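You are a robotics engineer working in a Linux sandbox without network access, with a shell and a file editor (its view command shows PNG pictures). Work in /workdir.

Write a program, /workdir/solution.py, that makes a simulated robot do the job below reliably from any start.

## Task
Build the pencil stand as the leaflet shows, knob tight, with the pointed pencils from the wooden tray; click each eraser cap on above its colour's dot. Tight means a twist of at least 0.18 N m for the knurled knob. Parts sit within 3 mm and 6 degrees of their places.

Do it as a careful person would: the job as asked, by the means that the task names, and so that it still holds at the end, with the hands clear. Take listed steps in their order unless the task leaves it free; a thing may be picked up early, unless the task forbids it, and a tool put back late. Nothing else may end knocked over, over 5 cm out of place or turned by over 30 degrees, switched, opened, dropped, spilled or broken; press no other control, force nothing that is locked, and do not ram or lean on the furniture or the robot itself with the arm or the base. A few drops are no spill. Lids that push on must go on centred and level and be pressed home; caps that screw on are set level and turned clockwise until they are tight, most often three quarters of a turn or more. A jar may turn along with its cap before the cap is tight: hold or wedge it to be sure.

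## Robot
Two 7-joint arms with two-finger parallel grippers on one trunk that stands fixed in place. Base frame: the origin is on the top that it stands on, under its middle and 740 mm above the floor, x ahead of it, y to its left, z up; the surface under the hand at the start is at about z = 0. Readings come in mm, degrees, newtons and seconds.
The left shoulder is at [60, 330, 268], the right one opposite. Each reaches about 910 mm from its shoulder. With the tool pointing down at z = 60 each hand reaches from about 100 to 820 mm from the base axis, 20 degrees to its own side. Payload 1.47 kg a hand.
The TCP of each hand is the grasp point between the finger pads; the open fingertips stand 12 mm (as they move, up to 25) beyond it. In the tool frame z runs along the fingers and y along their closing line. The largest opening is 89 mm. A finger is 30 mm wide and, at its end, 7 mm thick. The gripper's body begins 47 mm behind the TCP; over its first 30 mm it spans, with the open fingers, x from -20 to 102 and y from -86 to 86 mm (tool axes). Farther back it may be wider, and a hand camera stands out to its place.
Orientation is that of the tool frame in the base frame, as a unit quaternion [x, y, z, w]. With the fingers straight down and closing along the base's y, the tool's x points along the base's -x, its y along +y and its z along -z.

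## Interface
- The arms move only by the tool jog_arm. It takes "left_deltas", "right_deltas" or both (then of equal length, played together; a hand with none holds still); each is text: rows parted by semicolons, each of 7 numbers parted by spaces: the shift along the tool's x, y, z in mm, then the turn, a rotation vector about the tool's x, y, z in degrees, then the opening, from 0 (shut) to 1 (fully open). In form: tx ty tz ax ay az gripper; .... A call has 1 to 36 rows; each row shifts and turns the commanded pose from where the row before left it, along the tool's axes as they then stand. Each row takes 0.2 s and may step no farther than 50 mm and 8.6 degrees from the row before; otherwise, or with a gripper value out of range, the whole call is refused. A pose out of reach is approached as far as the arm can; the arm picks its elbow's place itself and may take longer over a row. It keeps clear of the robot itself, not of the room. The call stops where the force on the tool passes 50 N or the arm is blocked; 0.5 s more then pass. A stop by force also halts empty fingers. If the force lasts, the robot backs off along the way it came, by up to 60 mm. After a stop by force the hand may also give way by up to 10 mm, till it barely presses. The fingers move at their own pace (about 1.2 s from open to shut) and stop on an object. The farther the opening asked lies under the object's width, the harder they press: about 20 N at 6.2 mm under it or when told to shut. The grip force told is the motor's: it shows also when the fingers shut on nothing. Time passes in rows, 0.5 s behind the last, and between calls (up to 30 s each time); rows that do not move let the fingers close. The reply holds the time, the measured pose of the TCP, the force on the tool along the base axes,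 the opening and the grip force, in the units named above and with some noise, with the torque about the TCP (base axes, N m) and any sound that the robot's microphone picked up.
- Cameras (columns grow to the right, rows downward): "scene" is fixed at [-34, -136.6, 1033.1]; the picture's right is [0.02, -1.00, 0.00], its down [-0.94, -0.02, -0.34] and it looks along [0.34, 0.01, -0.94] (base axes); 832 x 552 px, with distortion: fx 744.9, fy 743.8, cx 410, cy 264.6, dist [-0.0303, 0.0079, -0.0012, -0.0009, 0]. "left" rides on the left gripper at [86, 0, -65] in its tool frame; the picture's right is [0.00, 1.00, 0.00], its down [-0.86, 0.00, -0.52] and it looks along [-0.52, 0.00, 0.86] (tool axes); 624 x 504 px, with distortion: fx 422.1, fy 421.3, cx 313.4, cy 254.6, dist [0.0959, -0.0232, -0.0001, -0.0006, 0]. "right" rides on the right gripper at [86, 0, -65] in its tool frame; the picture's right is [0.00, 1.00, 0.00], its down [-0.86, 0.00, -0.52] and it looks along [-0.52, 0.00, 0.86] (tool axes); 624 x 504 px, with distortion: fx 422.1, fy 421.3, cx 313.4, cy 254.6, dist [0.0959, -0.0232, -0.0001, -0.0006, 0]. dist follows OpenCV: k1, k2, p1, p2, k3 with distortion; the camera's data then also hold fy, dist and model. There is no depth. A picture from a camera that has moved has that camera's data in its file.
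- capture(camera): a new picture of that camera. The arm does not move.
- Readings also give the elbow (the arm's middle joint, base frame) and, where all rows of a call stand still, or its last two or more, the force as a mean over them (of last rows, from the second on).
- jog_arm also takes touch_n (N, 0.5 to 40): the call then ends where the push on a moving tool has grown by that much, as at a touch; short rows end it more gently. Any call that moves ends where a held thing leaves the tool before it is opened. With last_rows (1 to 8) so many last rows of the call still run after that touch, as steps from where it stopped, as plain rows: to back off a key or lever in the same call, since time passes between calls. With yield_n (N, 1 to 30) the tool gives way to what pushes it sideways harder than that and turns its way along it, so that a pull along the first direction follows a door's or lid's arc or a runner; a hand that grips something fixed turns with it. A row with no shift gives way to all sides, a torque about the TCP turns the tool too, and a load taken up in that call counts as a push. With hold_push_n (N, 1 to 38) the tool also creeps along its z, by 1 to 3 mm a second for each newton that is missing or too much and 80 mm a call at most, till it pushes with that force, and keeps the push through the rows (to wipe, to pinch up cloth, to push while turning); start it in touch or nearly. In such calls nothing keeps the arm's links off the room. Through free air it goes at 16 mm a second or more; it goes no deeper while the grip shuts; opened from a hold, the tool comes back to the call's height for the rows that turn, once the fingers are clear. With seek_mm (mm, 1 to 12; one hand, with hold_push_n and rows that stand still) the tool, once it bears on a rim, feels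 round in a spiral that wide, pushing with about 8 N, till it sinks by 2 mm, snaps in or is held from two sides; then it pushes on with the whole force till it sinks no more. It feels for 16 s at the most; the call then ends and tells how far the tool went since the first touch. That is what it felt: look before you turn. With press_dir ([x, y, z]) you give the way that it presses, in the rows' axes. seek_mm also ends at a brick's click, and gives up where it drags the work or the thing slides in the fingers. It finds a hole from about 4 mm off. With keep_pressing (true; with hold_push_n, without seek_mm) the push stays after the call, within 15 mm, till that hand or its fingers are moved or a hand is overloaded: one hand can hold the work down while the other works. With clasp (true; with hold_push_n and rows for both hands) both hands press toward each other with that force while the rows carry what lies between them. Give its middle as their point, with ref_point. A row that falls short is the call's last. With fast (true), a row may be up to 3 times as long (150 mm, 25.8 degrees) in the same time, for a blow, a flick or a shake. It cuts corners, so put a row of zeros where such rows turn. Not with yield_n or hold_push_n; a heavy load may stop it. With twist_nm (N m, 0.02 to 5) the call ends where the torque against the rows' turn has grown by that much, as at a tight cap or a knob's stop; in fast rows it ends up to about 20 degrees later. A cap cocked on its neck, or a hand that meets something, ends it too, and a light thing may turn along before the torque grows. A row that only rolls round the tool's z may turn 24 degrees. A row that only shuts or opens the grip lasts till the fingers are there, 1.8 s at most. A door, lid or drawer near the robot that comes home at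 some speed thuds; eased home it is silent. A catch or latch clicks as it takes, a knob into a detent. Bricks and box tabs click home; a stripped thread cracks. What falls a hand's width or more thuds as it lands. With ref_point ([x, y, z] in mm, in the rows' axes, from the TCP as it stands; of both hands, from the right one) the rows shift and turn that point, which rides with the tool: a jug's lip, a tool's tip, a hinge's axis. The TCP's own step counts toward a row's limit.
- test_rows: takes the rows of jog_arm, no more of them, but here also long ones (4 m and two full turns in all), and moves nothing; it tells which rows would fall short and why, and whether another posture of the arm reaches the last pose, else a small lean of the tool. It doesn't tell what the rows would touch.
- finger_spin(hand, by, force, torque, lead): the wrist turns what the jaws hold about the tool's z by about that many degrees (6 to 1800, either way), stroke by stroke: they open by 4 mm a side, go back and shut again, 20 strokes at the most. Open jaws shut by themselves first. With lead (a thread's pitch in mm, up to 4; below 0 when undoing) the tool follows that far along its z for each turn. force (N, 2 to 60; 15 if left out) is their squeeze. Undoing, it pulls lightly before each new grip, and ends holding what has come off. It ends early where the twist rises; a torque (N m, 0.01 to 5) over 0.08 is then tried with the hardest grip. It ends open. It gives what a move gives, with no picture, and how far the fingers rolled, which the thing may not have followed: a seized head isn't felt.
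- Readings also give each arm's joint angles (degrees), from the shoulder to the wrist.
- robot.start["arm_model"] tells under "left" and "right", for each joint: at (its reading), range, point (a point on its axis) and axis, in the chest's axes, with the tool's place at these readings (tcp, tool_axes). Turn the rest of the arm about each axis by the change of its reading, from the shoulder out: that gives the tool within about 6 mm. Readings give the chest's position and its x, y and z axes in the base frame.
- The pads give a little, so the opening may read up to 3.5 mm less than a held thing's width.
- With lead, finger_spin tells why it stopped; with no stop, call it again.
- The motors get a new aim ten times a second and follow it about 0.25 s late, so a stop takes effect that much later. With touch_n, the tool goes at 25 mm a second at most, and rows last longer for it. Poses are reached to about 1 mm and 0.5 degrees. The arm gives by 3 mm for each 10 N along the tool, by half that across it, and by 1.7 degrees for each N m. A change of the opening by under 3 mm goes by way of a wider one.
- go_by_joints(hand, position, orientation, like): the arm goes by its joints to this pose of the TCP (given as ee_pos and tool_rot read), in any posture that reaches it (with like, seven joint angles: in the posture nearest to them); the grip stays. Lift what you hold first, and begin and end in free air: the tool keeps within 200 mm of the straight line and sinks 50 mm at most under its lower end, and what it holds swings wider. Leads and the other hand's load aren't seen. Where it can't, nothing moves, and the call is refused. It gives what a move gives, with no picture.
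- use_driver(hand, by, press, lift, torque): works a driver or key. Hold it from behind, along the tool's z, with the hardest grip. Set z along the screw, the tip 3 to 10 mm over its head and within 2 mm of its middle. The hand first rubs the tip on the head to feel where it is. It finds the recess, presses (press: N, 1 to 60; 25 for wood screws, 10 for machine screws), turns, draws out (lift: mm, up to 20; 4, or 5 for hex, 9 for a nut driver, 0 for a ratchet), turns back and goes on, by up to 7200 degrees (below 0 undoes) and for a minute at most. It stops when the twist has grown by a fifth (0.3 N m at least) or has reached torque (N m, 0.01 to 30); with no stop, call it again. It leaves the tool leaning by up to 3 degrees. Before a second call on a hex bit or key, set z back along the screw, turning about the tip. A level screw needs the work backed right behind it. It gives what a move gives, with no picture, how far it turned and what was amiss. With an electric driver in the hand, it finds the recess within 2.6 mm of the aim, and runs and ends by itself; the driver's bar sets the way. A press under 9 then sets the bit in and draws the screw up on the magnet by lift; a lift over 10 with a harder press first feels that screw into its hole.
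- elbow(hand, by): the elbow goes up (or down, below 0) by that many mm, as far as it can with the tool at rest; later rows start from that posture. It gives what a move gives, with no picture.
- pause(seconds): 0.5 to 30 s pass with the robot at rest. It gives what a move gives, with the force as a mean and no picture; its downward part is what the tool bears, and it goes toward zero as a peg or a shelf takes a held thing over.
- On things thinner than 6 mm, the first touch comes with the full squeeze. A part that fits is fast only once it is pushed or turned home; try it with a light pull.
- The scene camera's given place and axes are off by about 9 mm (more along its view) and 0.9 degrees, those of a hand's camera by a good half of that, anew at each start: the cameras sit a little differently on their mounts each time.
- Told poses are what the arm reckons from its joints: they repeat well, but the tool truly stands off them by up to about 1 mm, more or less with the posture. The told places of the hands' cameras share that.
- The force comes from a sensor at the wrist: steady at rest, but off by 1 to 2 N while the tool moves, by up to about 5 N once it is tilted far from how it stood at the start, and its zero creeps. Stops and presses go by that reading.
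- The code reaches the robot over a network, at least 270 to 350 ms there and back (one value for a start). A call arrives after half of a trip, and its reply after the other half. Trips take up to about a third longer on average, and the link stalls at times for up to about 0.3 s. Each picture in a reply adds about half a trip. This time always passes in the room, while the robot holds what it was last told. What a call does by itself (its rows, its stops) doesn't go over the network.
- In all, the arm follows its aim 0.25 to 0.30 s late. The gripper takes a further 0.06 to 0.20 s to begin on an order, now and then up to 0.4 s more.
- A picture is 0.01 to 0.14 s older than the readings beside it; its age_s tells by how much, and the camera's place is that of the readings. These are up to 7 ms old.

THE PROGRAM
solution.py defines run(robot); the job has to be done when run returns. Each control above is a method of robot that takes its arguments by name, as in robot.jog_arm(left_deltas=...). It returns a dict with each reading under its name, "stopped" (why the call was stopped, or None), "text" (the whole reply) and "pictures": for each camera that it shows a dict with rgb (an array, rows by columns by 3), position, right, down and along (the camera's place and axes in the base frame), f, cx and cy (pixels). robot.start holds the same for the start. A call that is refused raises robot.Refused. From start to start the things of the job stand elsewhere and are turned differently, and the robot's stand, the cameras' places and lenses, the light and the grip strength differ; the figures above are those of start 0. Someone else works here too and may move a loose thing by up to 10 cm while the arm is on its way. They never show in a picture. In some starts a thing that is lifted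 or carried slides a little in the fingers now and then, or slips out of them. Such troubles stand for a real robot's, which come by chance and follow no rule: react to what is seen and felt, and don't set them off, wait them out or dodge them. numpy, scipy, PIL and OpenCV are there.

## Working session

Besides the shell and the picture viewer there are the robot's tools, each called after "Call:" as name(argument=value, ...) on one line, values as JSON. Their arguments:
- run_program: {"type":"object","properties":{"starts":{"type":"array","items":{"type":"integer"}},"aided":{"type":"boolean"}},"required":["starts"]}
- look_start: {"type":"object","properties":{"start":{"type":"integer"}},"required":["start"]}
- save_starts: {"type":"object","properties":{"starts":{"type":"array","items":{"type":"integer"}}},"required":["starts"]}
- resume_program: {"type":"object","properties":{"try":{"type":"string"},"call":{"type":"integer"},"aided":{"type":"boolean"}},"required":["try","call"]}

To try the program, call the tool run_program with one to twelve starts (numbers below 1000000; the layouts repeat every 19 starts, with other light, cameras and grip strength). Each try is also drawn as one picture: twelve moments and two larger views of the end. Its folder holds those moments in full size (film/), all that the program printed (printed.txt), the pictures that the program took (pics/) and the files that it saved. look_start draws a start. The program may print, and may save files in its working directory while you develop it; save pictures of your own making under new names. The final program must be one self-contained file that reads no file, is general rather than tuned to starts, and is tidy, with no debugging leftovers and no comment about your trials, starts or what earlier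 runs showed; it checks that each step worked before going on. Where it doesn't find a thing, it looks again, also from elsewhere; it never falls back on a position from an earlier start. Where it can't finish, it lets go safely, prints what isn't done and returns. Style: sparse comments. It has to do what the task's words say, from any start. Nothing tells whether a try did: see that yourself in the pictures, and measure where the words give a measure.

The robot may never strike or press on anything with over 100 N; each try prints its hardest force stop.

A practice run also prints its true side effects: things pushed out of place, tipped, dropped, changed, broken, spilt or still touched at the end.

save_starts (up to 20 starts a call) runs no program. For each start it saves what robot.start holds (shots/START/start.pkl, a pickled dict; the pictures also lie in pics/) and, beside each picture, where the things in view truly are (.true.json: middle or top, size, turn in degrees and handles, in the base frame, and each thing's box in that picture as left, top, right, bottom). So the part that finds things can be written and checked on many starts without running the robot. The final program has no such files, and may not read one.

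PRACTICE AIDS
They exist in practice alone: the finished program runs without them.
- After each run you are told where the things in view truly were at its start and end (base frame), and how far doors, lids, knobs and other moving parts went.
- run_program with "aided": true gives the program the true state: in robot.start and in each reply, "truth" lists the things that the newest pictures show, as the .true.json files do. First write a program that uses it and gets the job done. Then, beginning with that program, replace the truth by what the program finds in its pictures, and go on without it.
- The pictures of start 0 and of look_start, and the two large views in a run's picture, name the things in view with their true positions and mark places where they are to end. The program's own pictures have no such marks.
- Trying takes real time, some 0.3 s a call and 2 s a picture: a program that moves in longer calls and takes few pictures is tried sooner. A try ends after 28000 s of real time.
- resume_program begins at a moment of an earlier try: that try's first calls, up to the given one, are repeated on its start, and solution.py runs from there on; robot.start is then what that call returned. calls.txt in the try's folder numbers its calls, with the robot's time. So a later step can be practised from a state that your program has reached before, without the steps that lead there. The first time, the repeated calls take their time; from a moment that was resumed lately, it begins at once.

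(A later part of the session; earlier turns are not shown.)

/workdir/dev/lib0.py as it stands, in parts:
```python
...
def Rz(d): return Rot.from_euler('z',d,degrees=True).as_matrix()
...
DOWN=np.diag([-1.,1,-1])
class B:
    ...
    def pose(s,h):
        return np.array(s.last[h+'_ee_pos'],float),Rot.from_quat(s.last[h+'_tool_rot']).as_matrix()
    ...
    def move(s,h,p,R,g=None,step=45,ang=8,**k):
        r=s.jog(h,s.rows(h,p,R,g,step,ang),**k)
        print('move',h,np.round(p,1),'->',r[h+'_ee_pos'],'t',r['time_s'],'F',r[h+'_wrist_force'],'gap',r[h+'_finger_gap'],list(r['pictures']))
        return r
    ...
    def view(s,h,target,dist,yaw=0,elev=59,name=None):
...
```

View /workdir/tmp/a.png

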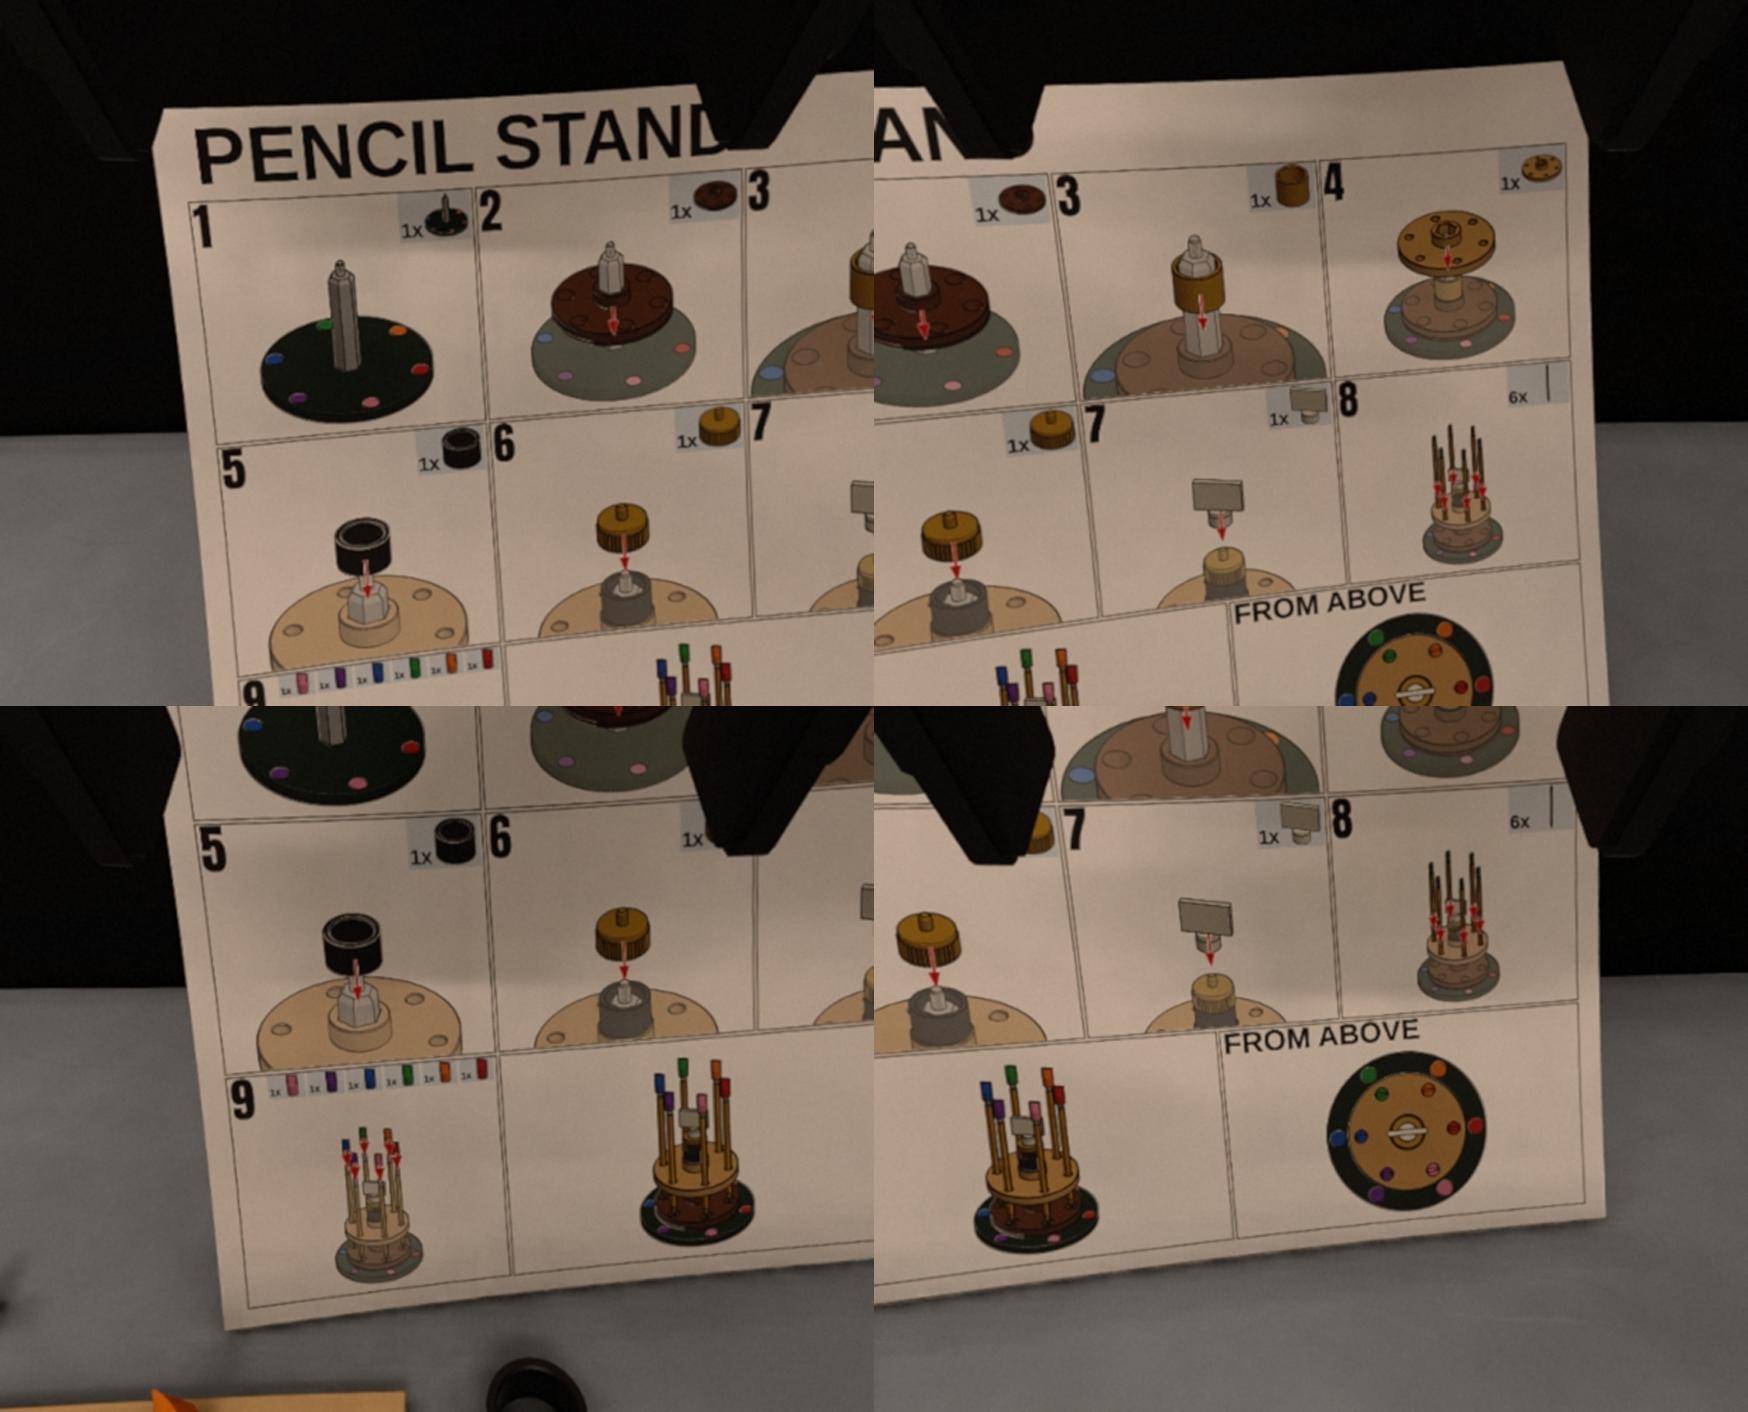

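```bash
cd /workdir; cat dev/lib0.py > solution.py; cat >> solution.py <<'E'
def run(robot):
    b=B(robot)
    b.move('left',[330,450,300],DOWN)
    b.view('right',[560,-255,50],165,0,35,'above')
    b.view('right',[570,-115,60],165,0,35,'fin')
    b.view('right',[585,15,60],165,0,35,'nine')
    b.view('right',[600,-170,130],165,0,35,'seven')
    b.view('right',[600,-270,130],165,0,35,'eight')
    b.move('right',[350,-200,250],DOWN)
    b.view('right',[310,-90,20],250,0,80,'base_top')
    b.view('right',[310,-90,50],230,0,58,'base_59')
    b.view('right',[310,-90,100],150,0,58,'base_close')
    b.view('right',[310,-90,100],150,0,85,'base_close_top')
    b.move('right',[350,-200,250],DOWN)
    b.view('right',[310,-90,70],230,80,30,'base_side')
    b.move('right',[350,-200,250],DOWN)
    b.view('right',[300,-350,35],330,0,80,'tray')
    b.view('right',[220,-320,35],170,0,75,'tips')
    b.view('right',[400,-320,35],170,0,75,'ends')
    b.move('right',[350,-400,250],DOWN)
    for n,p,d in [('sock',[285,70,14],190),('guide',[285,210,14],190),('spacer',[513,287,13],150),('knob',[394,180,13],150),('cap',[388,272,13],150),('capo',[479,80,23],150),('collar',[482,-28,10],150)]:
        b.view('left',p,d,0,80,n+'_top')
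        b.view('left',p,d+10,0,40,n+'_side')
        b.move('left',b.pose('left')[0]+[0,0,50],DOWN)
    b.move('left',[300,150,200],DOWN)
    b.view('left',[119,205,20],190,-60,80,'sign_top')
    b.move('left',[250,150,200],Rz(-130)@DOWN)
    b.view('left',[119,205,20],170,-170,50,'sign_side')
E
```

```text
(no output)
```

Call:
run_program(starts=[0])

```text
start 0: the program ran to its end; ended at 92 s after 72 calls; force stops 0; side effects: none; picture: runs/003_start0/film.png
truly, at the start (base frame, mm): socket disc middle [285.0, 70.0, 14.0], turned -90.0 degrees; brass spacer middle [513.0, 287.0, 13.0], turned 114.0 degrees; guide disc middle [285.0, 210.0, 13.0], turned -90.0 degrees; top collar middle [482.0, -28.0, 10.0], turned -11.0 degrees; pointed pencil middle [325.0, -241.0, 35.0], turned 168.0 degrees; pointed pencil middle [320.0, -272.0, 35.0], turned -12.0 degrees; pointed pencil middle [306.0, -335.0, 35.0], turned 168.0 degrees; pointed pencil middle [298.0, -366.0, 35.0], turned 168.0 degrees; pointed pencil middle [286.0, -429.0, 34.0], turned -12.0 degrees; pointed pencil middle [275.0, -459.0, 35.0], turned 168.0 degrees; knurled knob middle [394.0, 180.0, 13.0], turned 48.0 degrees; small sign middle [119.0, 205.0, 20.0], turned -41.0 degrees; eraser cap middle [528.0, 176.0, 13.0], turned 4.0 degrees; eraser cap middle [479.0, 80.0, 23.0], turned 52.0 degrees; eraser cap middle [388.0, 272.0, 13.0], turned 38.0 degrees; eraser cap middle [365.0, 24.0, 13.0], turned 30.0 degrees
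truly, at the end (base frame, mm): socket disc middle [285.0, 70.0, 14.0], turned -90.0 degrees; brass spacer middle [513.0, 287.0, 13.0], turned 114.0 degrees; guide disc middle [285.0, 210.0, 13.0], turned -90.0 degrees; top collar middle [482.0, -28.0, 10.0], turned -11.0 degrees; pointed pencil middle [325.0, -241.0, 35.0], turned 168.0 degrees; pointed pencil middle [320.0, -272.0, 35.0], turned -12.0 degrees; pointed pencil middle [306.0, -335.0, 35.0], turned 168.0 degrees; pointed pencil middle [298.0, -366.0, 35.0], turned 168.0 degrees; pointed pencil middle [286.0, -429.0, 34.0], turned -12.0 degrees; pointed pencil middle [275.0, -459.0, 35.0], turned 168.0 degrees; knurled knob middle [394.0, 180.0, 13.0], turned 48.0 degrees; small sign middle [119.0, 205.0, 20.0], turned -41.0 degrees; eraser cap middle [528.0, 176.0, 13.0], turned 4.0 degrees; eraser cap middle [479.0, 80.0, 23.0], turned 52.0 degrees; eraser cap middle [365.0, 24.0, 13.0], turned 30.0 degrees; eraser cap middle [194.0, 101.0, 13.0], turned -139.0 degrees
]
move right [ 420.4 -320.   112.7] -> [363.9, -297.9, 171.6] t 33.3 F [0.2, 0.3, 0.1] gap 88.8 []
move right [ 350 -400  250] -> [361.4, -304.8, 177.9] t 34.8 F [-0.1, 0.0, -0.1] gap 88.8 []
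move left [308.7  70.  109.3] -> [308.3, 71.5, 109.2] t 38.4 F [0.9, -0.5, -1.1] gap 88.8 []
move left [234.2  70.  108.7] -> [234.1, 69.5, 108.9] t 41.7 F [-0.4, -0.1, 0.8] gap 88.8 []
move left [234.1  69.5 158.9] -> [233.6, 69.6, 157.8] t 43.6 F [0.1, -0.2, -0.1] gap 88.8 []
move left [308.7 210.  109.3] -> [308.9, 212.0, 110.7] t 45.2 F [0.8, -0.6, -1.4] gap 88.8 []
move left [234.2 210.  108.7] -> [234.2, 208.8, 108.6] t 49.1 F [-0.3, -0.2, 0.6] gap 88.8 []
move left [234.2 208.8 158.6] -> [233.9, 208.2, 158.9] t 51.0 F [0.0, 0.0, -0.2] gap 88.8 []
move left [543.6 287.   69. ] -> [543.0, 287.7, 66.5] t 53.5 F [0.9, -1.0, -1.3] gap 88.8 []
move left [492.8 287.   82. ] -> [493.7, 287.2, 82.4] t 56.0 F [-0.5, 0.2, 0.9] gap 88.8 []
move left [493.7 287.2 132.4] -> [492.0, 287.5, 132.6] t 57.8 F [-0.1, -0.2, 0.0] gap 88.8 []
move left [424.6 180.   69. ] -> [425.4, 179.7, 69.3] t 59.5 F [1.2, -0.3, -1.3] gap 88.8 []
move left [373.8 180.   82. ] -> [373.9, 180.9, 81.9] t 61.7 F [0.1, 0.0, 1.6] gap 88.8 []
move left [373.9 180.9 131.9] -> [374.2, 180.2, 132.0] t 63.6 F [0.2, 0.0, 0.1] gap 88.8 []
move left [418.6 272.   69. ] -> [418.0, 273.2, 68.8] t 65.0 F [0.9, -0.5, -1.1] gap 88.8 []
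move left [367.8 272.   82. ] -> [368.1, 271.8, 82.4] t 67.5 F [-0.6, 0.3, 1.2] gap 88.8 []
move left [368.1 271.8 132.4] -> [367.2, 271.0, 131.9] t 69.5 F [0.0, 0.0, -0.1] gap 88.8 []
move left [509.6  80.   79. ] -> [510.9, 80.6, 78.4] t 71.5 F [0.8, -0.9, -1.3] gap 88.8 []
move left [458.8  80.   92. ] -> [459.4, 81.1, 92.3] t 74.8 F [-0.3, 0.0, 1.0] gap 88.8 []
move left [459.4  81.1 142.3] -> [458.6, 80.3, 142.5] t 76.6 F [-0.6, -0.3, -0.3] gap 88.8 []
move left [512.6 -28.   66. ] -> [512.7, -27.6, 64.8] t 78.3 F [0.9, -0.4, -1.0] gap 88.8 []
move left [461.8 -28.   79. ] -> [462.7, -27.3, 79.1] t 80.8 F [-0.6, 0.1, 1.1] gap 88.8 []
move left [462.7 -27.3 129.1] -> [462.6, -27.7, 129.2] t 82.6 F [0.1, -0.1, 0.0] gap 88.8 []
move left [300 150 200] -> [300.4, 150.2, 200.5] t 84.7 F [0.0, -0.4, 0.0] gap 88.8 []
move left [130.8 184.5 115.3] -> [129.5, 184.9, 117.8] t 87.1 F [1.3, -0.4, -1.1] gap 88.8 []
move left [250 150 200] -> [229.6, 154.9, 186.3] t 90.3 F [0.2, 0.1, -0.1] gap 88.8 []
move left [133.1 207.5  99.1] -> [228.6, 155.0, 186.2] t 91.4 F [0.2, 0.1, 0.0] gap 88.8 []
```

```bash
cd /workdir; head -22 runs/003_start0/printed.txt; cat > tmp/show.py <<'E'
import sys, cv2, numpy as np, pickle
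def load(run,n):
    r=pickle.load(open(f'{run}/cap_{n}.pkl','rb')); return list(r['pictures'].values())[0]
def show(run,names,out='tmp/a.png',cols=2,scale=1.3,gamma=0.7):
    ims=[]
    for n in names:
        i=load(run,n)['rgb'][::-1,::-1,::-1]
        i=(255*(i/255.)**gamma).astype(np.uint8)
        i=cv2.resize(i,None,fx=scale,fy=scale,interpolation=cv2.INTER_CUBIC)
        cv2.putText(i,n,(3,14),0,0.5,(0,255,255),1); ims.append(i)
    while len(ims)%cols: ims.append(ims[0]*0)
    cv2.imwrite(out,np.vstack([np.hstack(ims[k:k+cols]) for k in range(0,len(ims),cols)]))
if __name__=='__main__':
    show(sys.argv[1],sys.argv[5:],sys.argv[2],int(sys.argv[3]),float(sys.argv[4]))
E
python3 tmp/show.py runs/003_start0 tmp/a.png 2 1.3 above fin nine eight; python3 tmp/show.py runs/003_start0 tmp/b.png 2 1.3 base_top base_59 base_close base_close_top
```

```text
move left [330 450 300] -> [330.6, 449.3, 300.0] t 3.3 F [-0.2, 0.2, 0.1] gap 88.8 []
move right [ 529.8 -255.   119.8] -> [529.7, -254.7, 119.7] t 5.5 F [0.0, 0.3, 0.1] gap 88.8 []
move right [ 539.8 -115.   129.8] -> [539.9, -115.7, 129.2] t 7.6 F [-0.1, 0.1, -0.4] gap 88.8 []
move right [554.8  15.  129.8] -> [554.8, 16.2, 130.1] t 9.5 F [0.1, 0.0, 0.0] gap 88.8 []
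move right [ 569.8 -170.   199.8] -> [569.0, -169.9, 200.0] t 11.8 F [-0.2, -0.4, -0.2] gap 88.8 []
move right [ 569.8 -270.   199.8] -> [570.4, -270.5, 199.8] t 13.7 F [-0.3, 0.0, 0.1] gap 88.8 []
move right [ 350 -200  250] -> [349.7, -200.1, 250.1] t 16.1 F [-0.2, 0.0, 0.2] gap 88.8 []
move right [323.2 -90.  174.4] -> [323.5, -90.2, 173.6] t 17.8 F [0.1, -0.3, 0.1] gap 88.8 []
move right [275.  -90.  181.2] -> [274.8, -89.2, 181.7] t 19.7 F [-0.3, 0.1, -0.1] gap 88.8 []
move right [317.4 -90.  163.4] -> [317.9, -90.2, 162.9] t 21.4 F [0.1, 0.0, -0.1] gap 88.8 []
move right [345.4 -90.  153.1] -> [345.4, -90.3, 153.2] t 23.6 F [0.1, -0.3, 0.1] gap 88.8 []
move right [ 350 -200  250] -> [349.5, -200.4, 249.4] t 25.8 F [0.0, -0.1, 0.1] gap 88.8 []
move right [ 293.9 -181.1  169.4] -> [346.4, -197.2, 243.9] t 27.0 F [0.0, 0.0, 0.2] gap 88.8 []
move right [ 350 -200  250] -> [350.0, -199.8, 249.6] t 28.5 F [0.1, -0.1, 0.2] gap 88.8 []
move right [ 299.3 -350.   268.2] -> [324.6, -273.1, 259.4] t 29.9 F [-0.2, -0.1, 0.2] gap 88.8 []
move right [ 240.4 -320.   112.7] -> [309.2, -279.7, 231.6] t 31.4 F [-0.1, 0.0, -0.1] gap 88.8 []
move right [ 420.4 -320.   112.7] -> [363.9, -297.9, 171.6] t 33.3 F [0.2, 0.3, 0.1] gap 88.8 []
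move right [ 350 -400  250] -> [361.4, -304.8, 177.9] t 34.8 F [-0.1, 0.0, -0.1] gap 88.8 []
move left [308.7  70.  109.3] -> [308.3, 71.5, 109.2] t 38.4 F [0.9, -0.5, -1.1] gap 88.8 []
move left [234.2  70.  108.7] -> [234.1, 69.5, 108.9] t 41.7 F [-0.4, -0.1, 0.8] gap 88.8 []
move left [234.1  69.5 158.9] -> [233.6, 69.6, 157.8] t 43.6 F [0.1, -0.2, -0.1] gap 88.8 []
move left [308.7 210.  109.3] -> [308.9, 212.0, 110.7] t 45.2 F [0.8, -0.6, -1.4] gap 88.8 []
```

View /workdir/tmp/a.png

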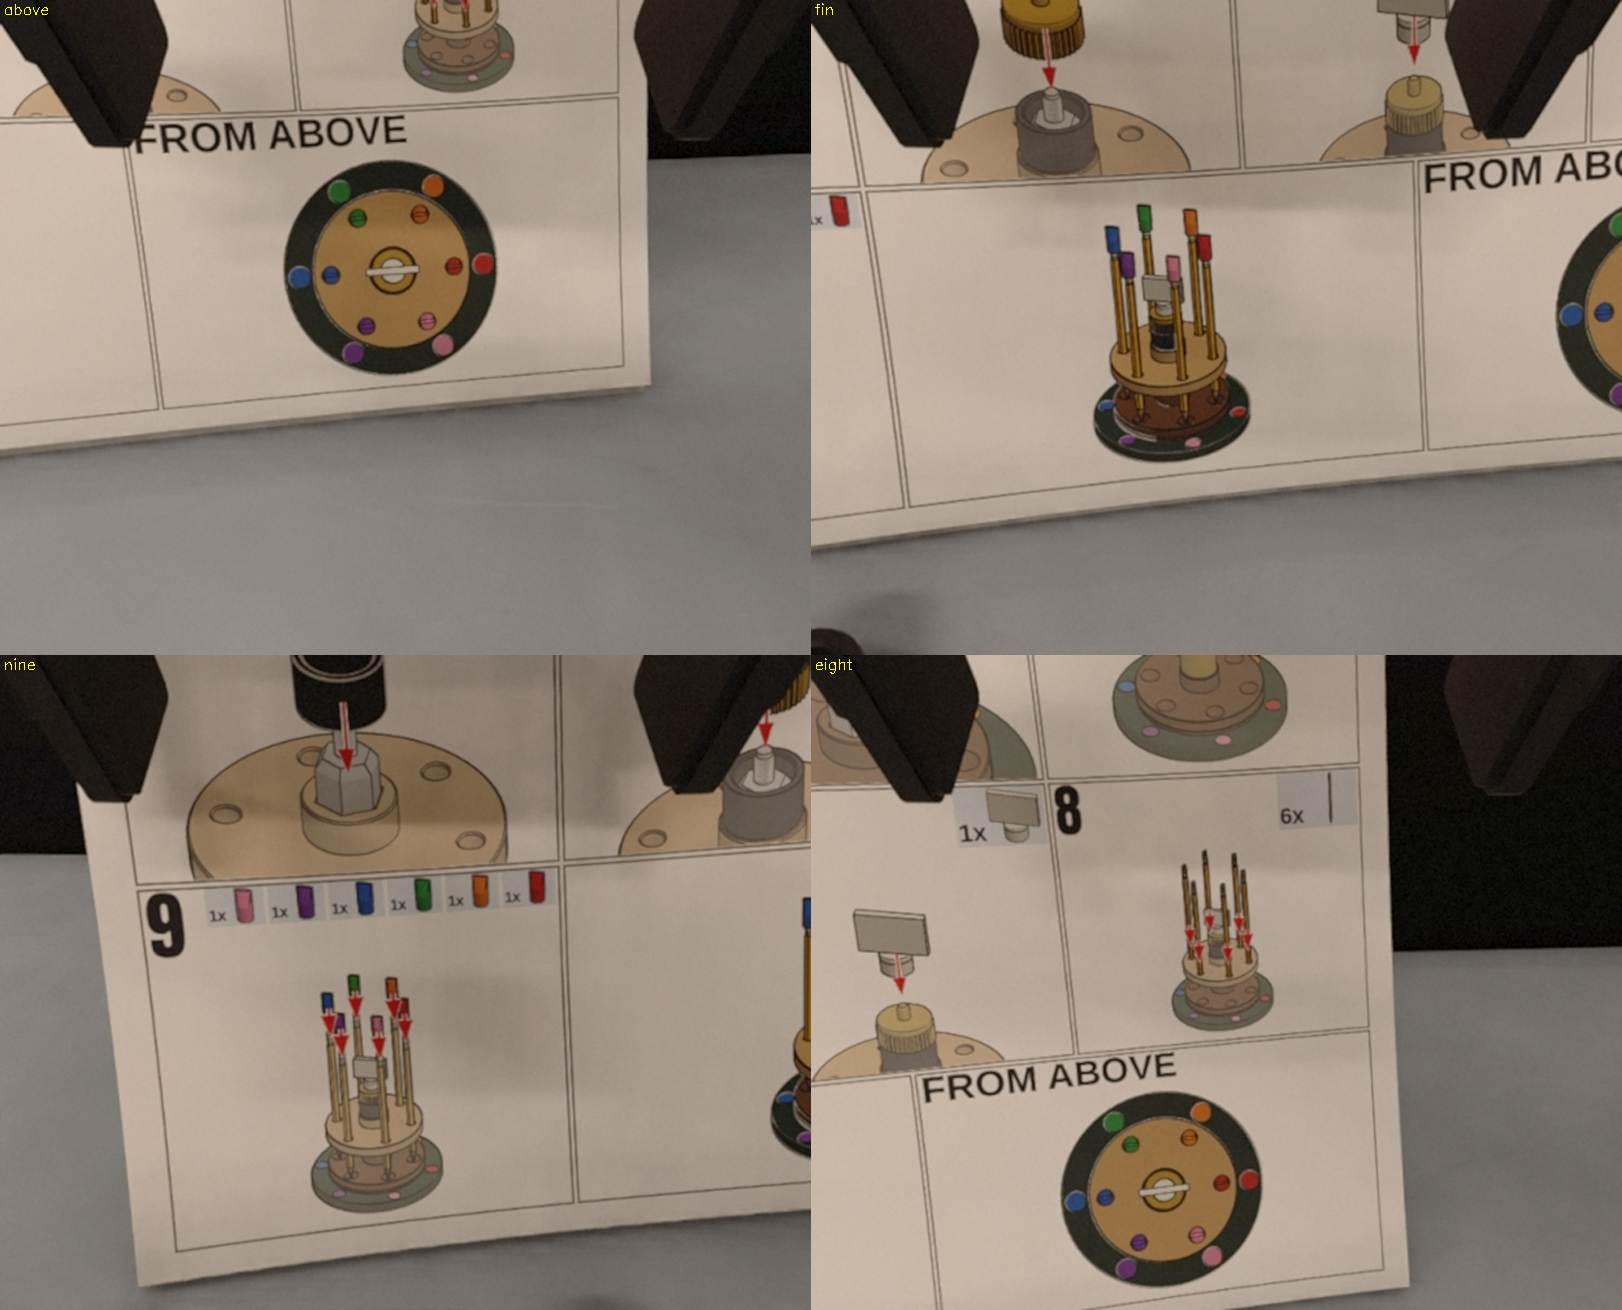

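View /workdir/tmp/b.png

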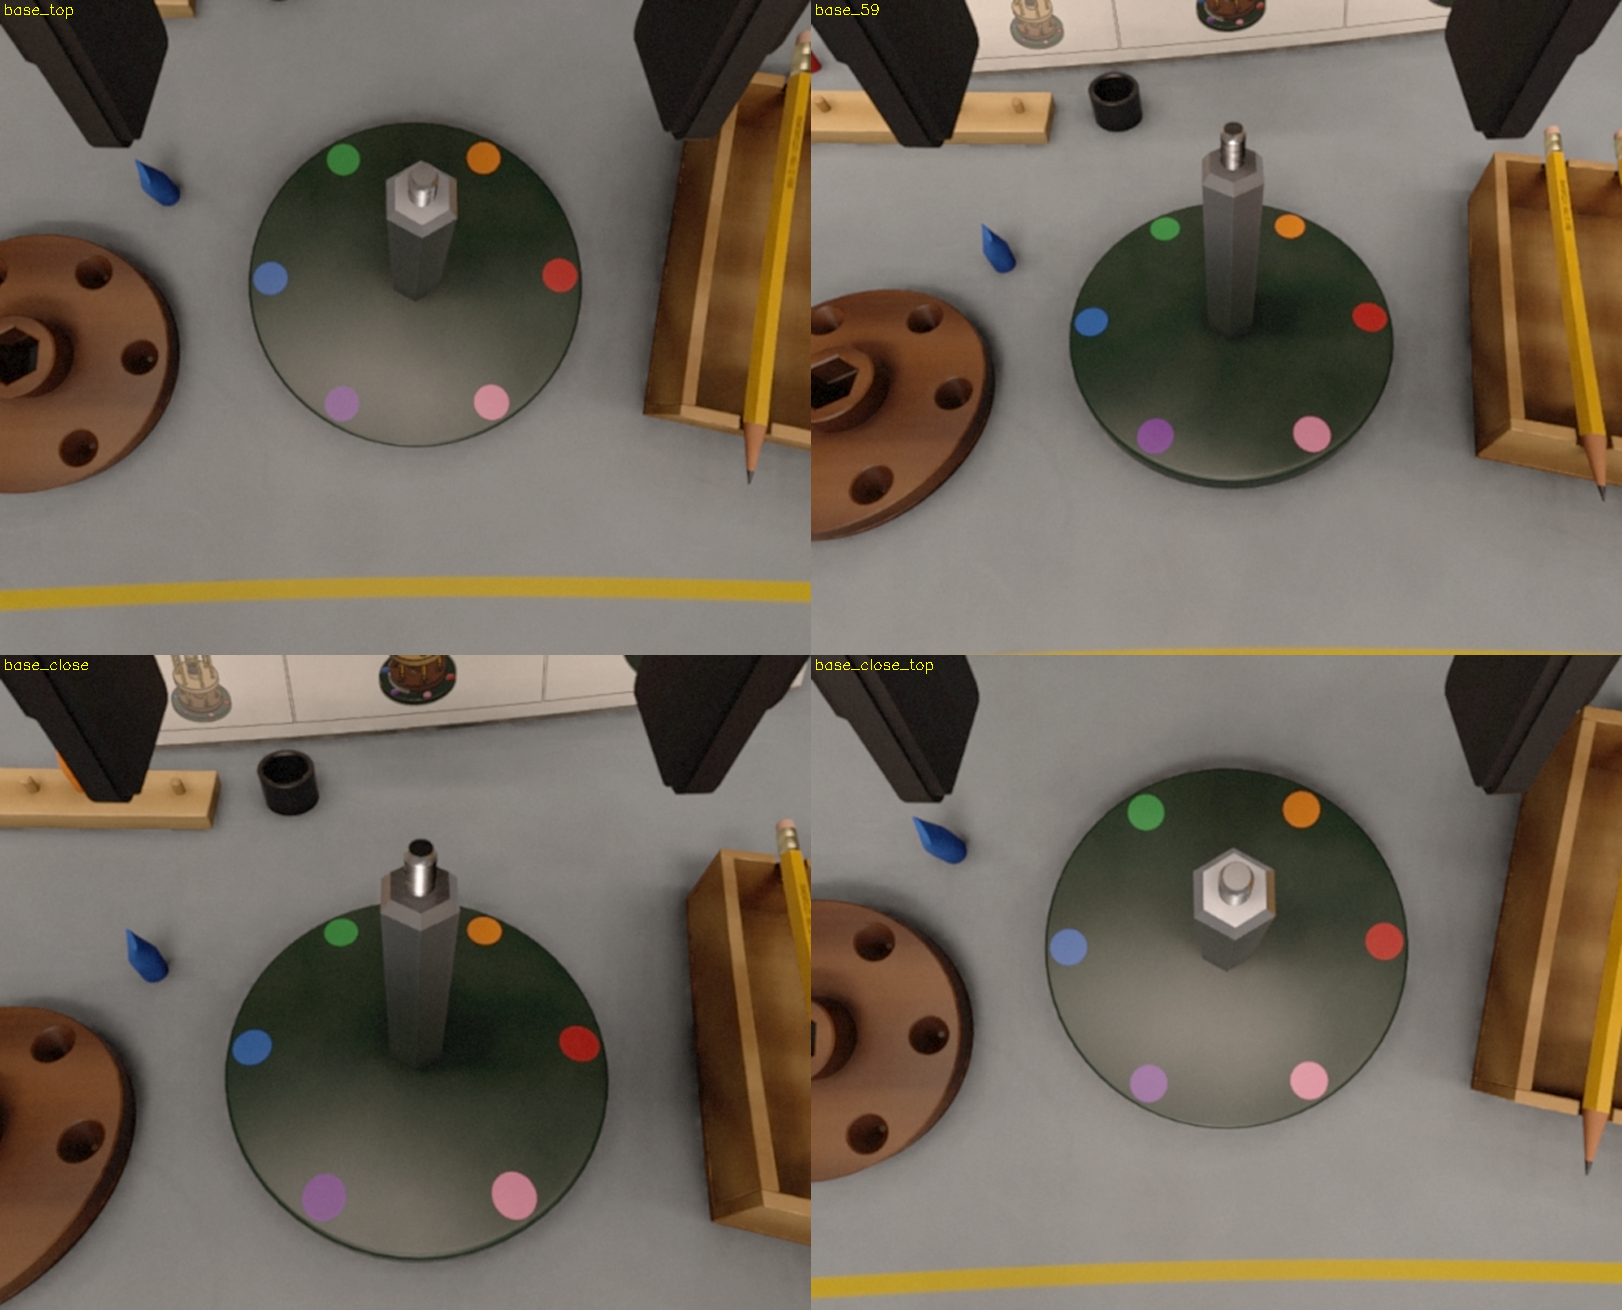

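```bash
cd /workdir; cat > tmp/crop.py <<'E'
import sys; sys.path.insert(0,'tmp')
from show import *
run=sys.argv[1]; out=sys.argv[2]; cols=int(sys.argv[3]); h=int(sys.argv[4]); sc=float(sys.argv[5])
ims=[]
for n in sys.argv[6:]:
    i=load(run,n)['rgb'][::-1,::-1,::-1]
    i=(255*(i/255.)**0.7).astype(np.uint8)[250-h:250+h,310-h:310+h]
    i=cv2.resize(i,None,fx=sc,fy=sc,interpolation=cv2.INTER_CUBIC)
    cv2.putText(i,n,(3,14),0,0.5,(0,255,255),1); ims.append(i)
while len(ims)%cols: ims.append(ims[0]*0)
cv2.imwrite(out,np.vstack([np.hstack(ims[k:k+cols]) for k in range(0,len(ims),cols)]))
E
python3 tmp/crop.py runs/003_start0 tmp/a.png 2 160 2 sock_top sock_side guide_top guide_side;python3 tmp/crop.py runs/003_start0 tmp/b.png 4 80 2.5 spacer_top spacer_side knob_top knob_side cap_top cap_side capo_top capo_side collar_top collar_side sign_top
```

```text
(no output)
```

View /workdir/tmp/a.png

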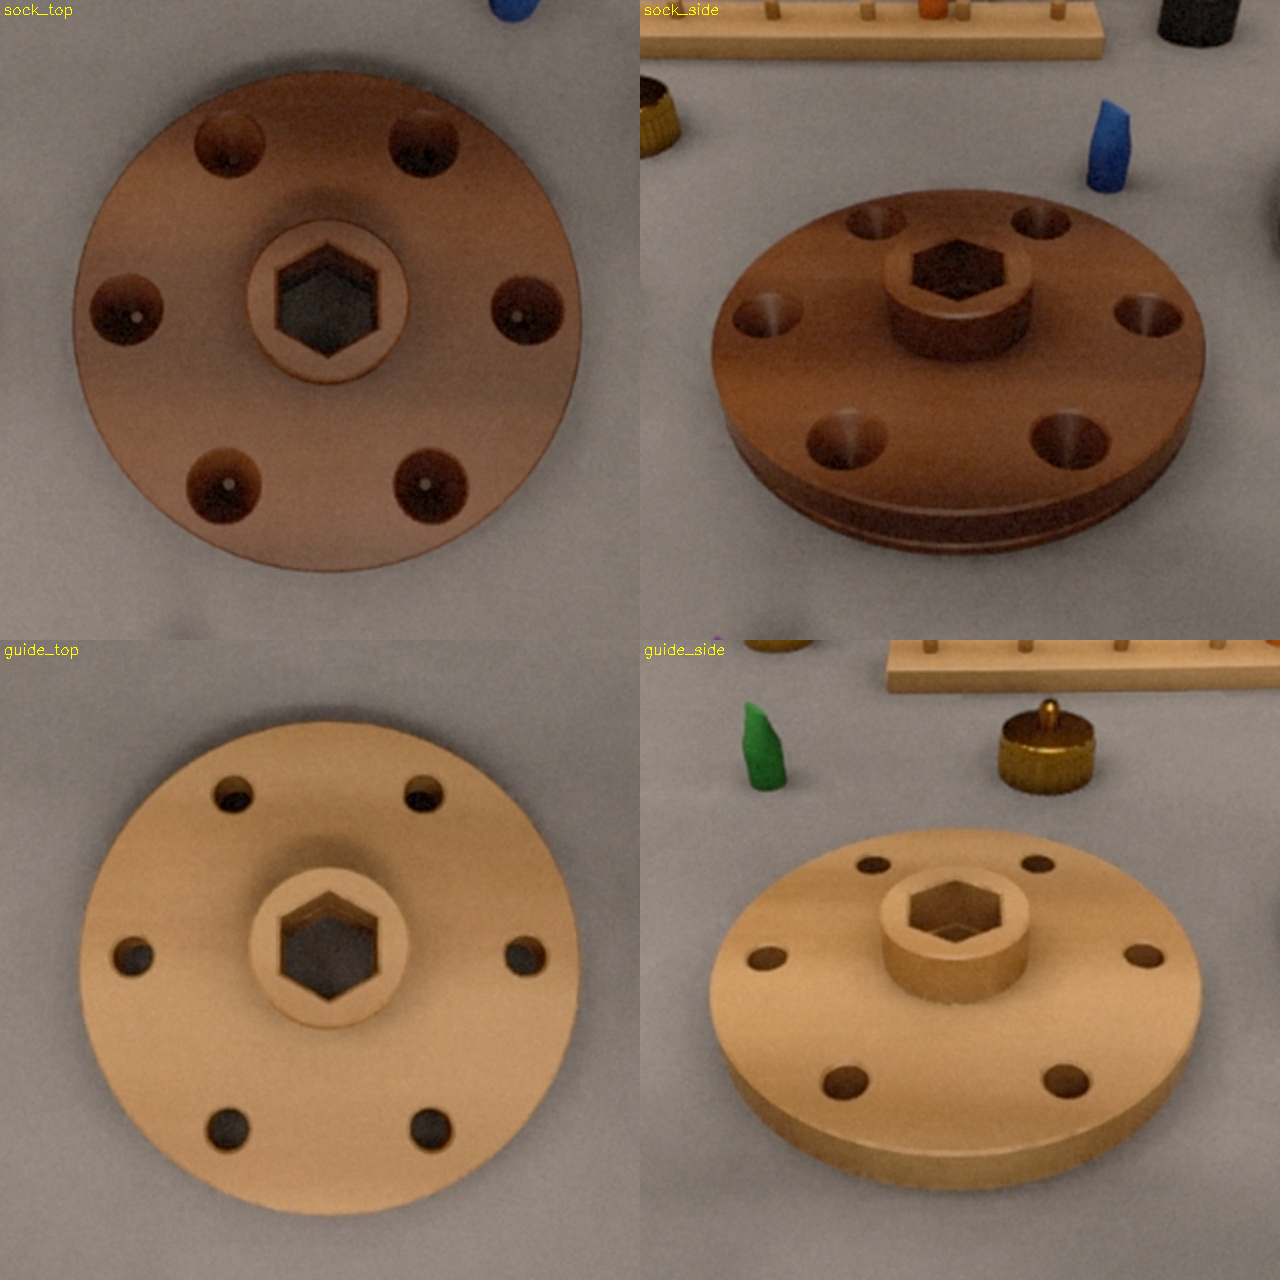

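View /workdir/tmp/b.png

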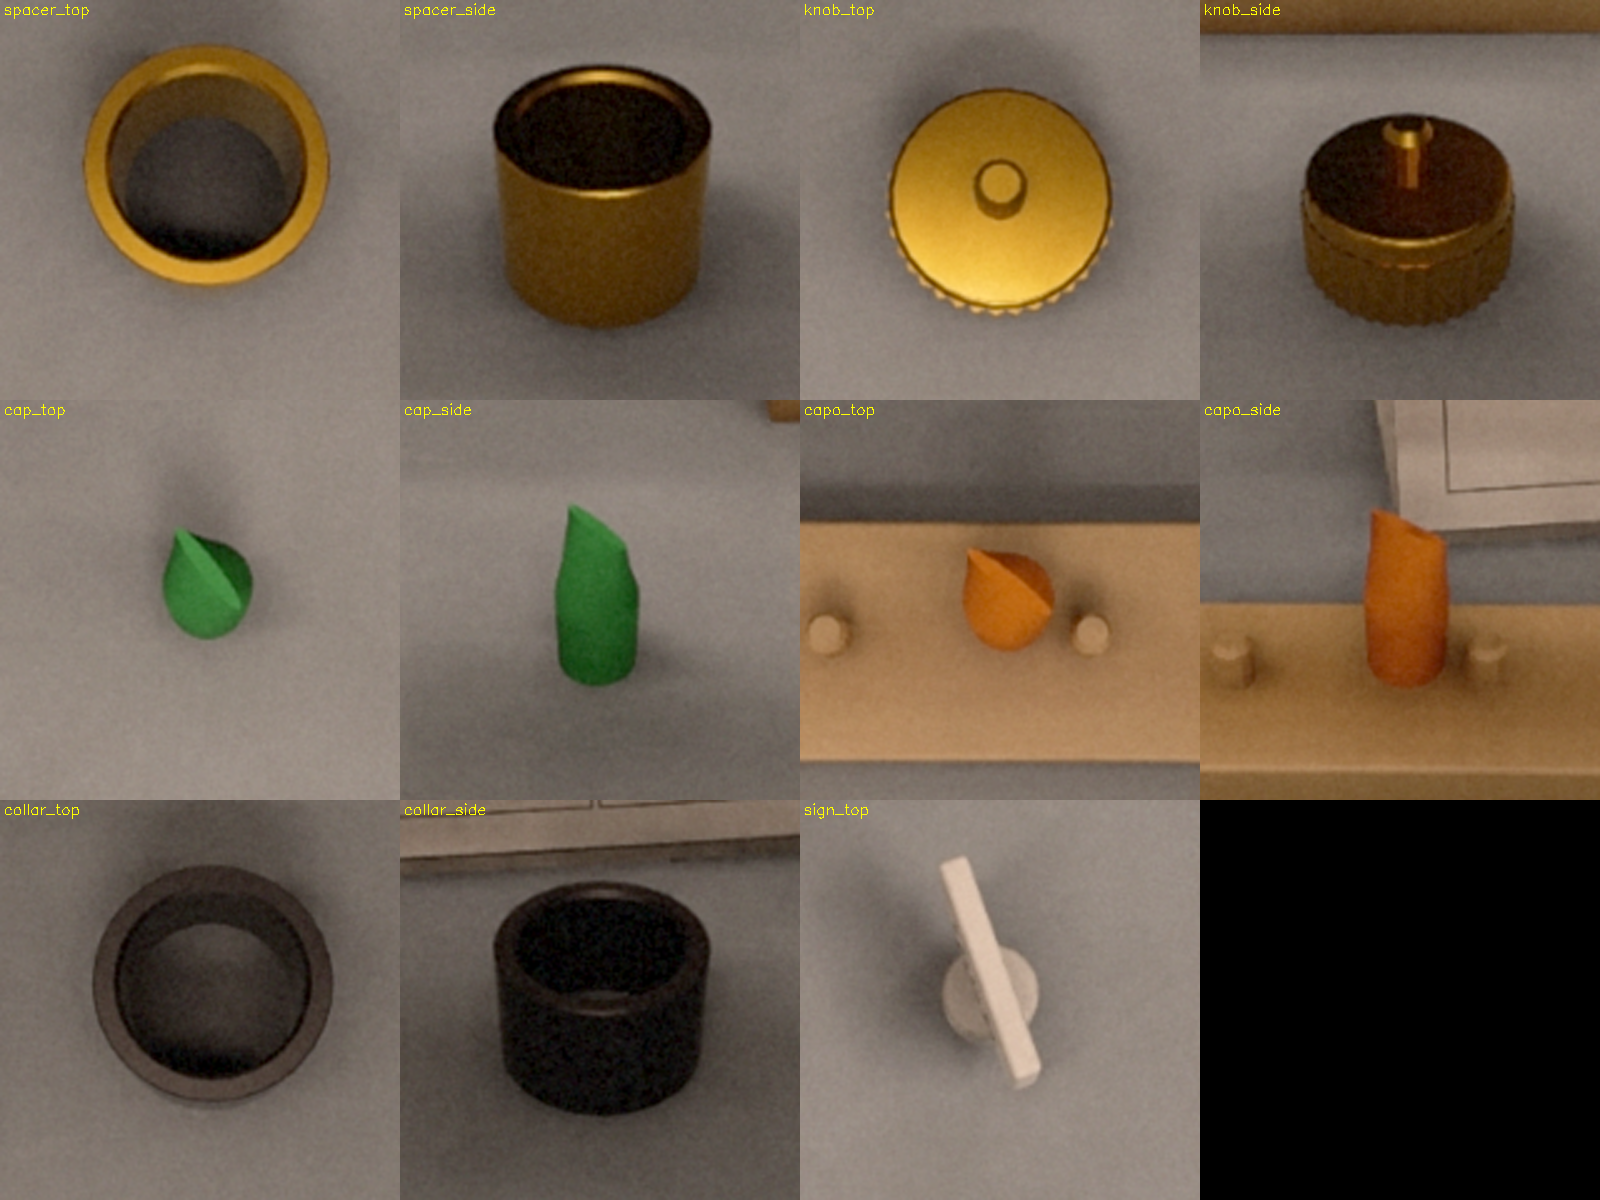

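```bash
cd /workdir; pip list 2>/dev/null | head -30; which gcc g++ cc; cat > tmp/kin.py <<'E'
import pickle, numpy as np
from scipy.spatial.transform import Rotation as Rot
np.set_printoptions(precision=2,suppress=True,linewidth=150)
for s in [0,7]:
  d=pickle.load(open(f'shots/{s}/start.pkl','rb'))
  for h in ['left','right']:
    m=d['arm_model'][h]
    at=np.array(m['at']);P=np.array(m['point']);A=np.array(m['axis'])
    R=np.eye(3);t=np.zeros(3)
    print(h,at)
    for i in range(7):
        print('  ',R@P[i]+t,R@A[i])
        Ri=Rot.from_rotvec(A[i]/np.linalg.norm(A[i])*(0-at[i]),degrees=True).as_matrix()
        t=t+R@(P[i]-Ri@P[i]);R=R@Ri
    print('  tcp',R@m['tcp']+t,(R@np.array(m['tool_axes']).T).T.ravel())
for s in range(19):
  d=pickle.load(open(f'shots/{s}/start.pkl','rb'))
  print(s,d['left_joint angles'],d['right_joint angles'],d['pictures']['scene']['position'],d['pictures']['left']['f'],d['pictures']['left']['rgb'].shape,d['pictures']['right']['f'],d['pictures']['scene']['rgb'].shape)
E
python3 tmp/kin.py
```

```text
left [  27.14   -5.6     2.28  115.59    0.23   69.98 -150.62]
   [ 60. 330.   0.] [ 0.  0. -1.]
   [ 60. 330.   0.] [-0.  1.  0.]
   [ 60.06 329.98 292.99] [-0. -0. -1.]
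   [112.52 330.05 293.08] [-0.  1.  0.]
   [ 35.06 329.99 635.54] [ 0.  0. -1.]
   [ 35.06 329.99 635.54] [-0.  1.  0.]
   [-40.92 330.   732.57] [-0.  0. -1.]
  tcp [-40.87 330.   882.37] [-1. -0.  0.  0. -1. -0.  0. -0.  1.]
right [  75.47  -39.89  -43.98  126.25  -26.66   85.34 -138.66]
   [  60. -330.    0.] [0. 0. 1.]
   [  60. -330.    0.] [0. 1. 0.]
   [  59.98 -329.95  293.  ] [-0. -0.  1.]
   [ 112.54 -329.95  293.06] [-0.  1. -0.]
   [  35.11 -329.9   635.6 ] [-0.  0.  1.]
   [  35.11 -329.9   635.6 ] [-0.  1. -0.]
   [ -40.83 -329.96  732.57] [-0.  0.  1.]
  tcp [ -40.83 -330.    882.38] [-1. -0. -0.  0. -1.  0. -0.  0.  1.]
left [  43.71    3.42    4.96  100.36   -0.3    76.23 -131.29]
   [ 60. 330.   0.] [ 0.  0. -1.]
   [ 60. 330.   0.] [0. 1. 0.]
   [ 59.99 329.96 293.02] [ 0. -0. -1.]
   [112.44 330.   293.04] [-0.  1. -0.]
   [ 34.89 329.98 635.59] [ 0. -0. -1.]
   [ 34.89 329.98 635.59] [-0.  1. -0.]
   [-41.13 330.05 732.59] [ 0. -0. -1.]
  tcp [-41.16 330.06 882.39] [-1. -0. -0.  0. -1.  0. -0.  0.  1.]
right [-87.71 -15.06  -0.93 112.88  -0.24  82.16  91.41]
   [  60. -330.    0.] [0. 0. 1.]
   [  60. -330.    0.] [-0.  1.  0.]
   [  59.99 -329.95  293.07] [ 0. -0.  1.]
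   [ 112.49 -330.03  293.03] [ 0.  1. -0.]
   [  34.95 -329.95  635.56] [0. 0. 1.]
   [  34.95 -329.95  635.56] [ 0.  1. -0.]
   [ -41.04 -329.93  732.59] [0. 0. 1.]
  tcp [ -41.07 -329.95  882.39] [-1.  0.  0. -0. -1.  0.  0.  0.  1.]
0 [27.1, -5.6, 2.3, 115.6, 0.2, 70.0, -150.6] [75.5, -39.9, -44.0, 126.3, -26.7, 85.3, -138.7] [ -34.  -136.6 1033.1] 422.1 (504, 624, 3) 422.1 (552, 832, 3)
1 [44.4, 7.9, 7.6, 93.4, -1.0, 78.8, -127.9] [-56.6, -36.9, 19.8, 134.7, 12.0, 80.7, 137.4] [ -81.8 -980.3  796.6] 422.1 (504, 624, 3) 422.1 (552, 832, 3)
2 [60.8, -39.8, -44.2, 128.5, -26.7, 83.1, -152.6] [26.9, 7.0, 12.3, 97.3, -1.5, 75.9, -140.4] [ -48.3  141.5 1383.6] 422.1 (504, 624, 3) 422.1 (552, 832, 3)
3 [-45.8, -22.2, 12.2, 122.6, 4.7, 79.1, 144.6] [29.5, 9.0, 11.1, 96.9, -1.8, 74.3, -139.0] [  66.9   40.8 1112.8] 422.1 (504, 624, 3) 422.1 (552, 832, 3)
4 [32.6, -6.5, 9.1, 114.7, 1.1, 71.7, -138.8] [67.3, -38.4, -50.5, 129.8, -29.3, 78.5, -149.9] [ 55.6 653.2 618.8] 422.1 (504, 624, 3) 422.1 (552, 832, 3)
5 [38.0, -17.5, -15.4, 130.0, -4.9, 67.1, -154.6] [80.1, -31.4, -48.8, 126.2, -23.7, 76.9, -138.5] [-136.8   -7.5 1076.6] 422.1 (504, 624, 3) 422.1 (552, 832, 3)
6 [55.1, -46.7, -31.8, 130.2, -22.5, 91.7, -148.6] [28.5, 7.0, 10.7, 95.7, -1.3, 77.5, -140.6] [   0.4  -43.5 1034.5] 422.1 (504, 624, 3) 422.1 (552, 832, 3)
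7 [43.7, 3.4, 5.0, 100.4, -0.3, 76.2, -131.3] [-87.7, -15.1, -0.9, 112.9, -0.2, 82.2, 91.4] [  -24.  -1283.9  1001.1] 422.1 (504, 624, 3) 422.1 (552, 832, 3)
8 [24.3, 7.1, 14.5, 104.3, -1.9, 68.8, -140.7] [63.7, -55.5, -34.1, 128.7, -28.0, 100.4, -142.6] [ 90.4 695.4 618.6] 422.1 (504, 624, 3) 422.1 (552, 832, 3)
9 [-60.0, -24.6, 29.3, 118.1, 11.8, 83.8, 145.7] [44.5, 4.4, 4.8, 95.9, -0.4, 79.7, -130.6] [-246.7  951.6 1091.5] 422.1 (504, 624, 3) 422.1 (552, 832, 3)
10 [16.3, 11.6, 21.4, 98.7, -4.5, 70.6, -141.2] [-61.9, -39.1, 31.6, 139.3, 19.9, 76.1, 138.6] [  85.3 -206.4 1121.6] 422.1 (504, 624, 3) 422.1 (552, 832, 3)
11 [-47.8, -31.7, 16.1, 123.8, 8.5, 86.9, 145.5] [36.4, 14.1, 7.4, 93.4, -2.0, 72.6, -135.8] [-120.4  839.3  769.9] 422.1 (504, 624, 3) 422.1 (552, 832, 3)
12 [-44.8, -40.0, 17.2, 128.5, 10.9, 90.3, 148.4] [28.7, 8.7, 12.0, 94.1, -1.8, 77.4, -139.1] [ 87.6 956.4 669.9] 422.1 (504, 624, 3) 422.1 (552, 832, 3)
13 [-57.3, -23.8, 19.2, 118.1, 7.6, 84.5, 139.6] [30.5, 10.2, 11.1, 86.6, -2.0, 83.3, -138.3] [  43.5   78.1 1050.5] 422.1 (504, 624, 3) 422.1 (552, 832, 3)
14 [-32.8, -23.2, 13.1, 131.4, 5.4, 71.4, 157.5] [31.4, 10.7, 10.5, 95.5, -2.0, 73.9, -137.7] [ 122.  -590.9  387.9] 422.1 (504, 624, 3) 422.1 (552, 832, 3)
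15 [82.6, -40.4, -47.5, 123.8, -28.7, 86.5, -135.3] [17.1, 2.0, 11.9, 102.2, -0.4, 75.9, -151.0] [ 161.5 -677.8  648.1] 422.1 (504, 624, 3) 422.1 (552, 832, 3)
16 [60.4, -6.6, -16.9, 106.0, -2.0, 80.3, -136.0] [68.6, -52.8, -38.7, 131.1, -30.0, 94.1, -139.5] [ 177.2 -948.2  713.1] 422.1 (504, 624, 3) 422.1 (552, 832, 3)
17 [60.5, -19.6, -21.3, 117.0, -7.1, 81.6, -138.5] [81.4, -28.1, -49.1, 123.1, -21.4, 77.1, -139.2] [  59.2 -172.3 1094. ] 422.1 (504, 624, 3) 422.1 (552, 832, 3)
18 [60.8, -20.9, -22.2, 122.1, -7.9, 77.4, -138.3] [79.1, -34.5, -46.5, 123.8, -24.6, 82.3, -138.4] [ -69.8 -166.9 1079.9] 422.1 (504, 624, 3) 422.1 (552, 832, 3)which: no gcc in (/usr/local/sbin:/usr/local/bin:/usr/sbin:/usr/bin:/sbin:/bin)
which: no g++ in (/usr/local/sbin:/usr/local/bin:/usr/sbin:/usr/bin:/sbin:/bin)
which: no cc in (/usr/local/sbin:/usr/local/bin:/usr/sbin:/usr/bin:/sbin:/bin)
```

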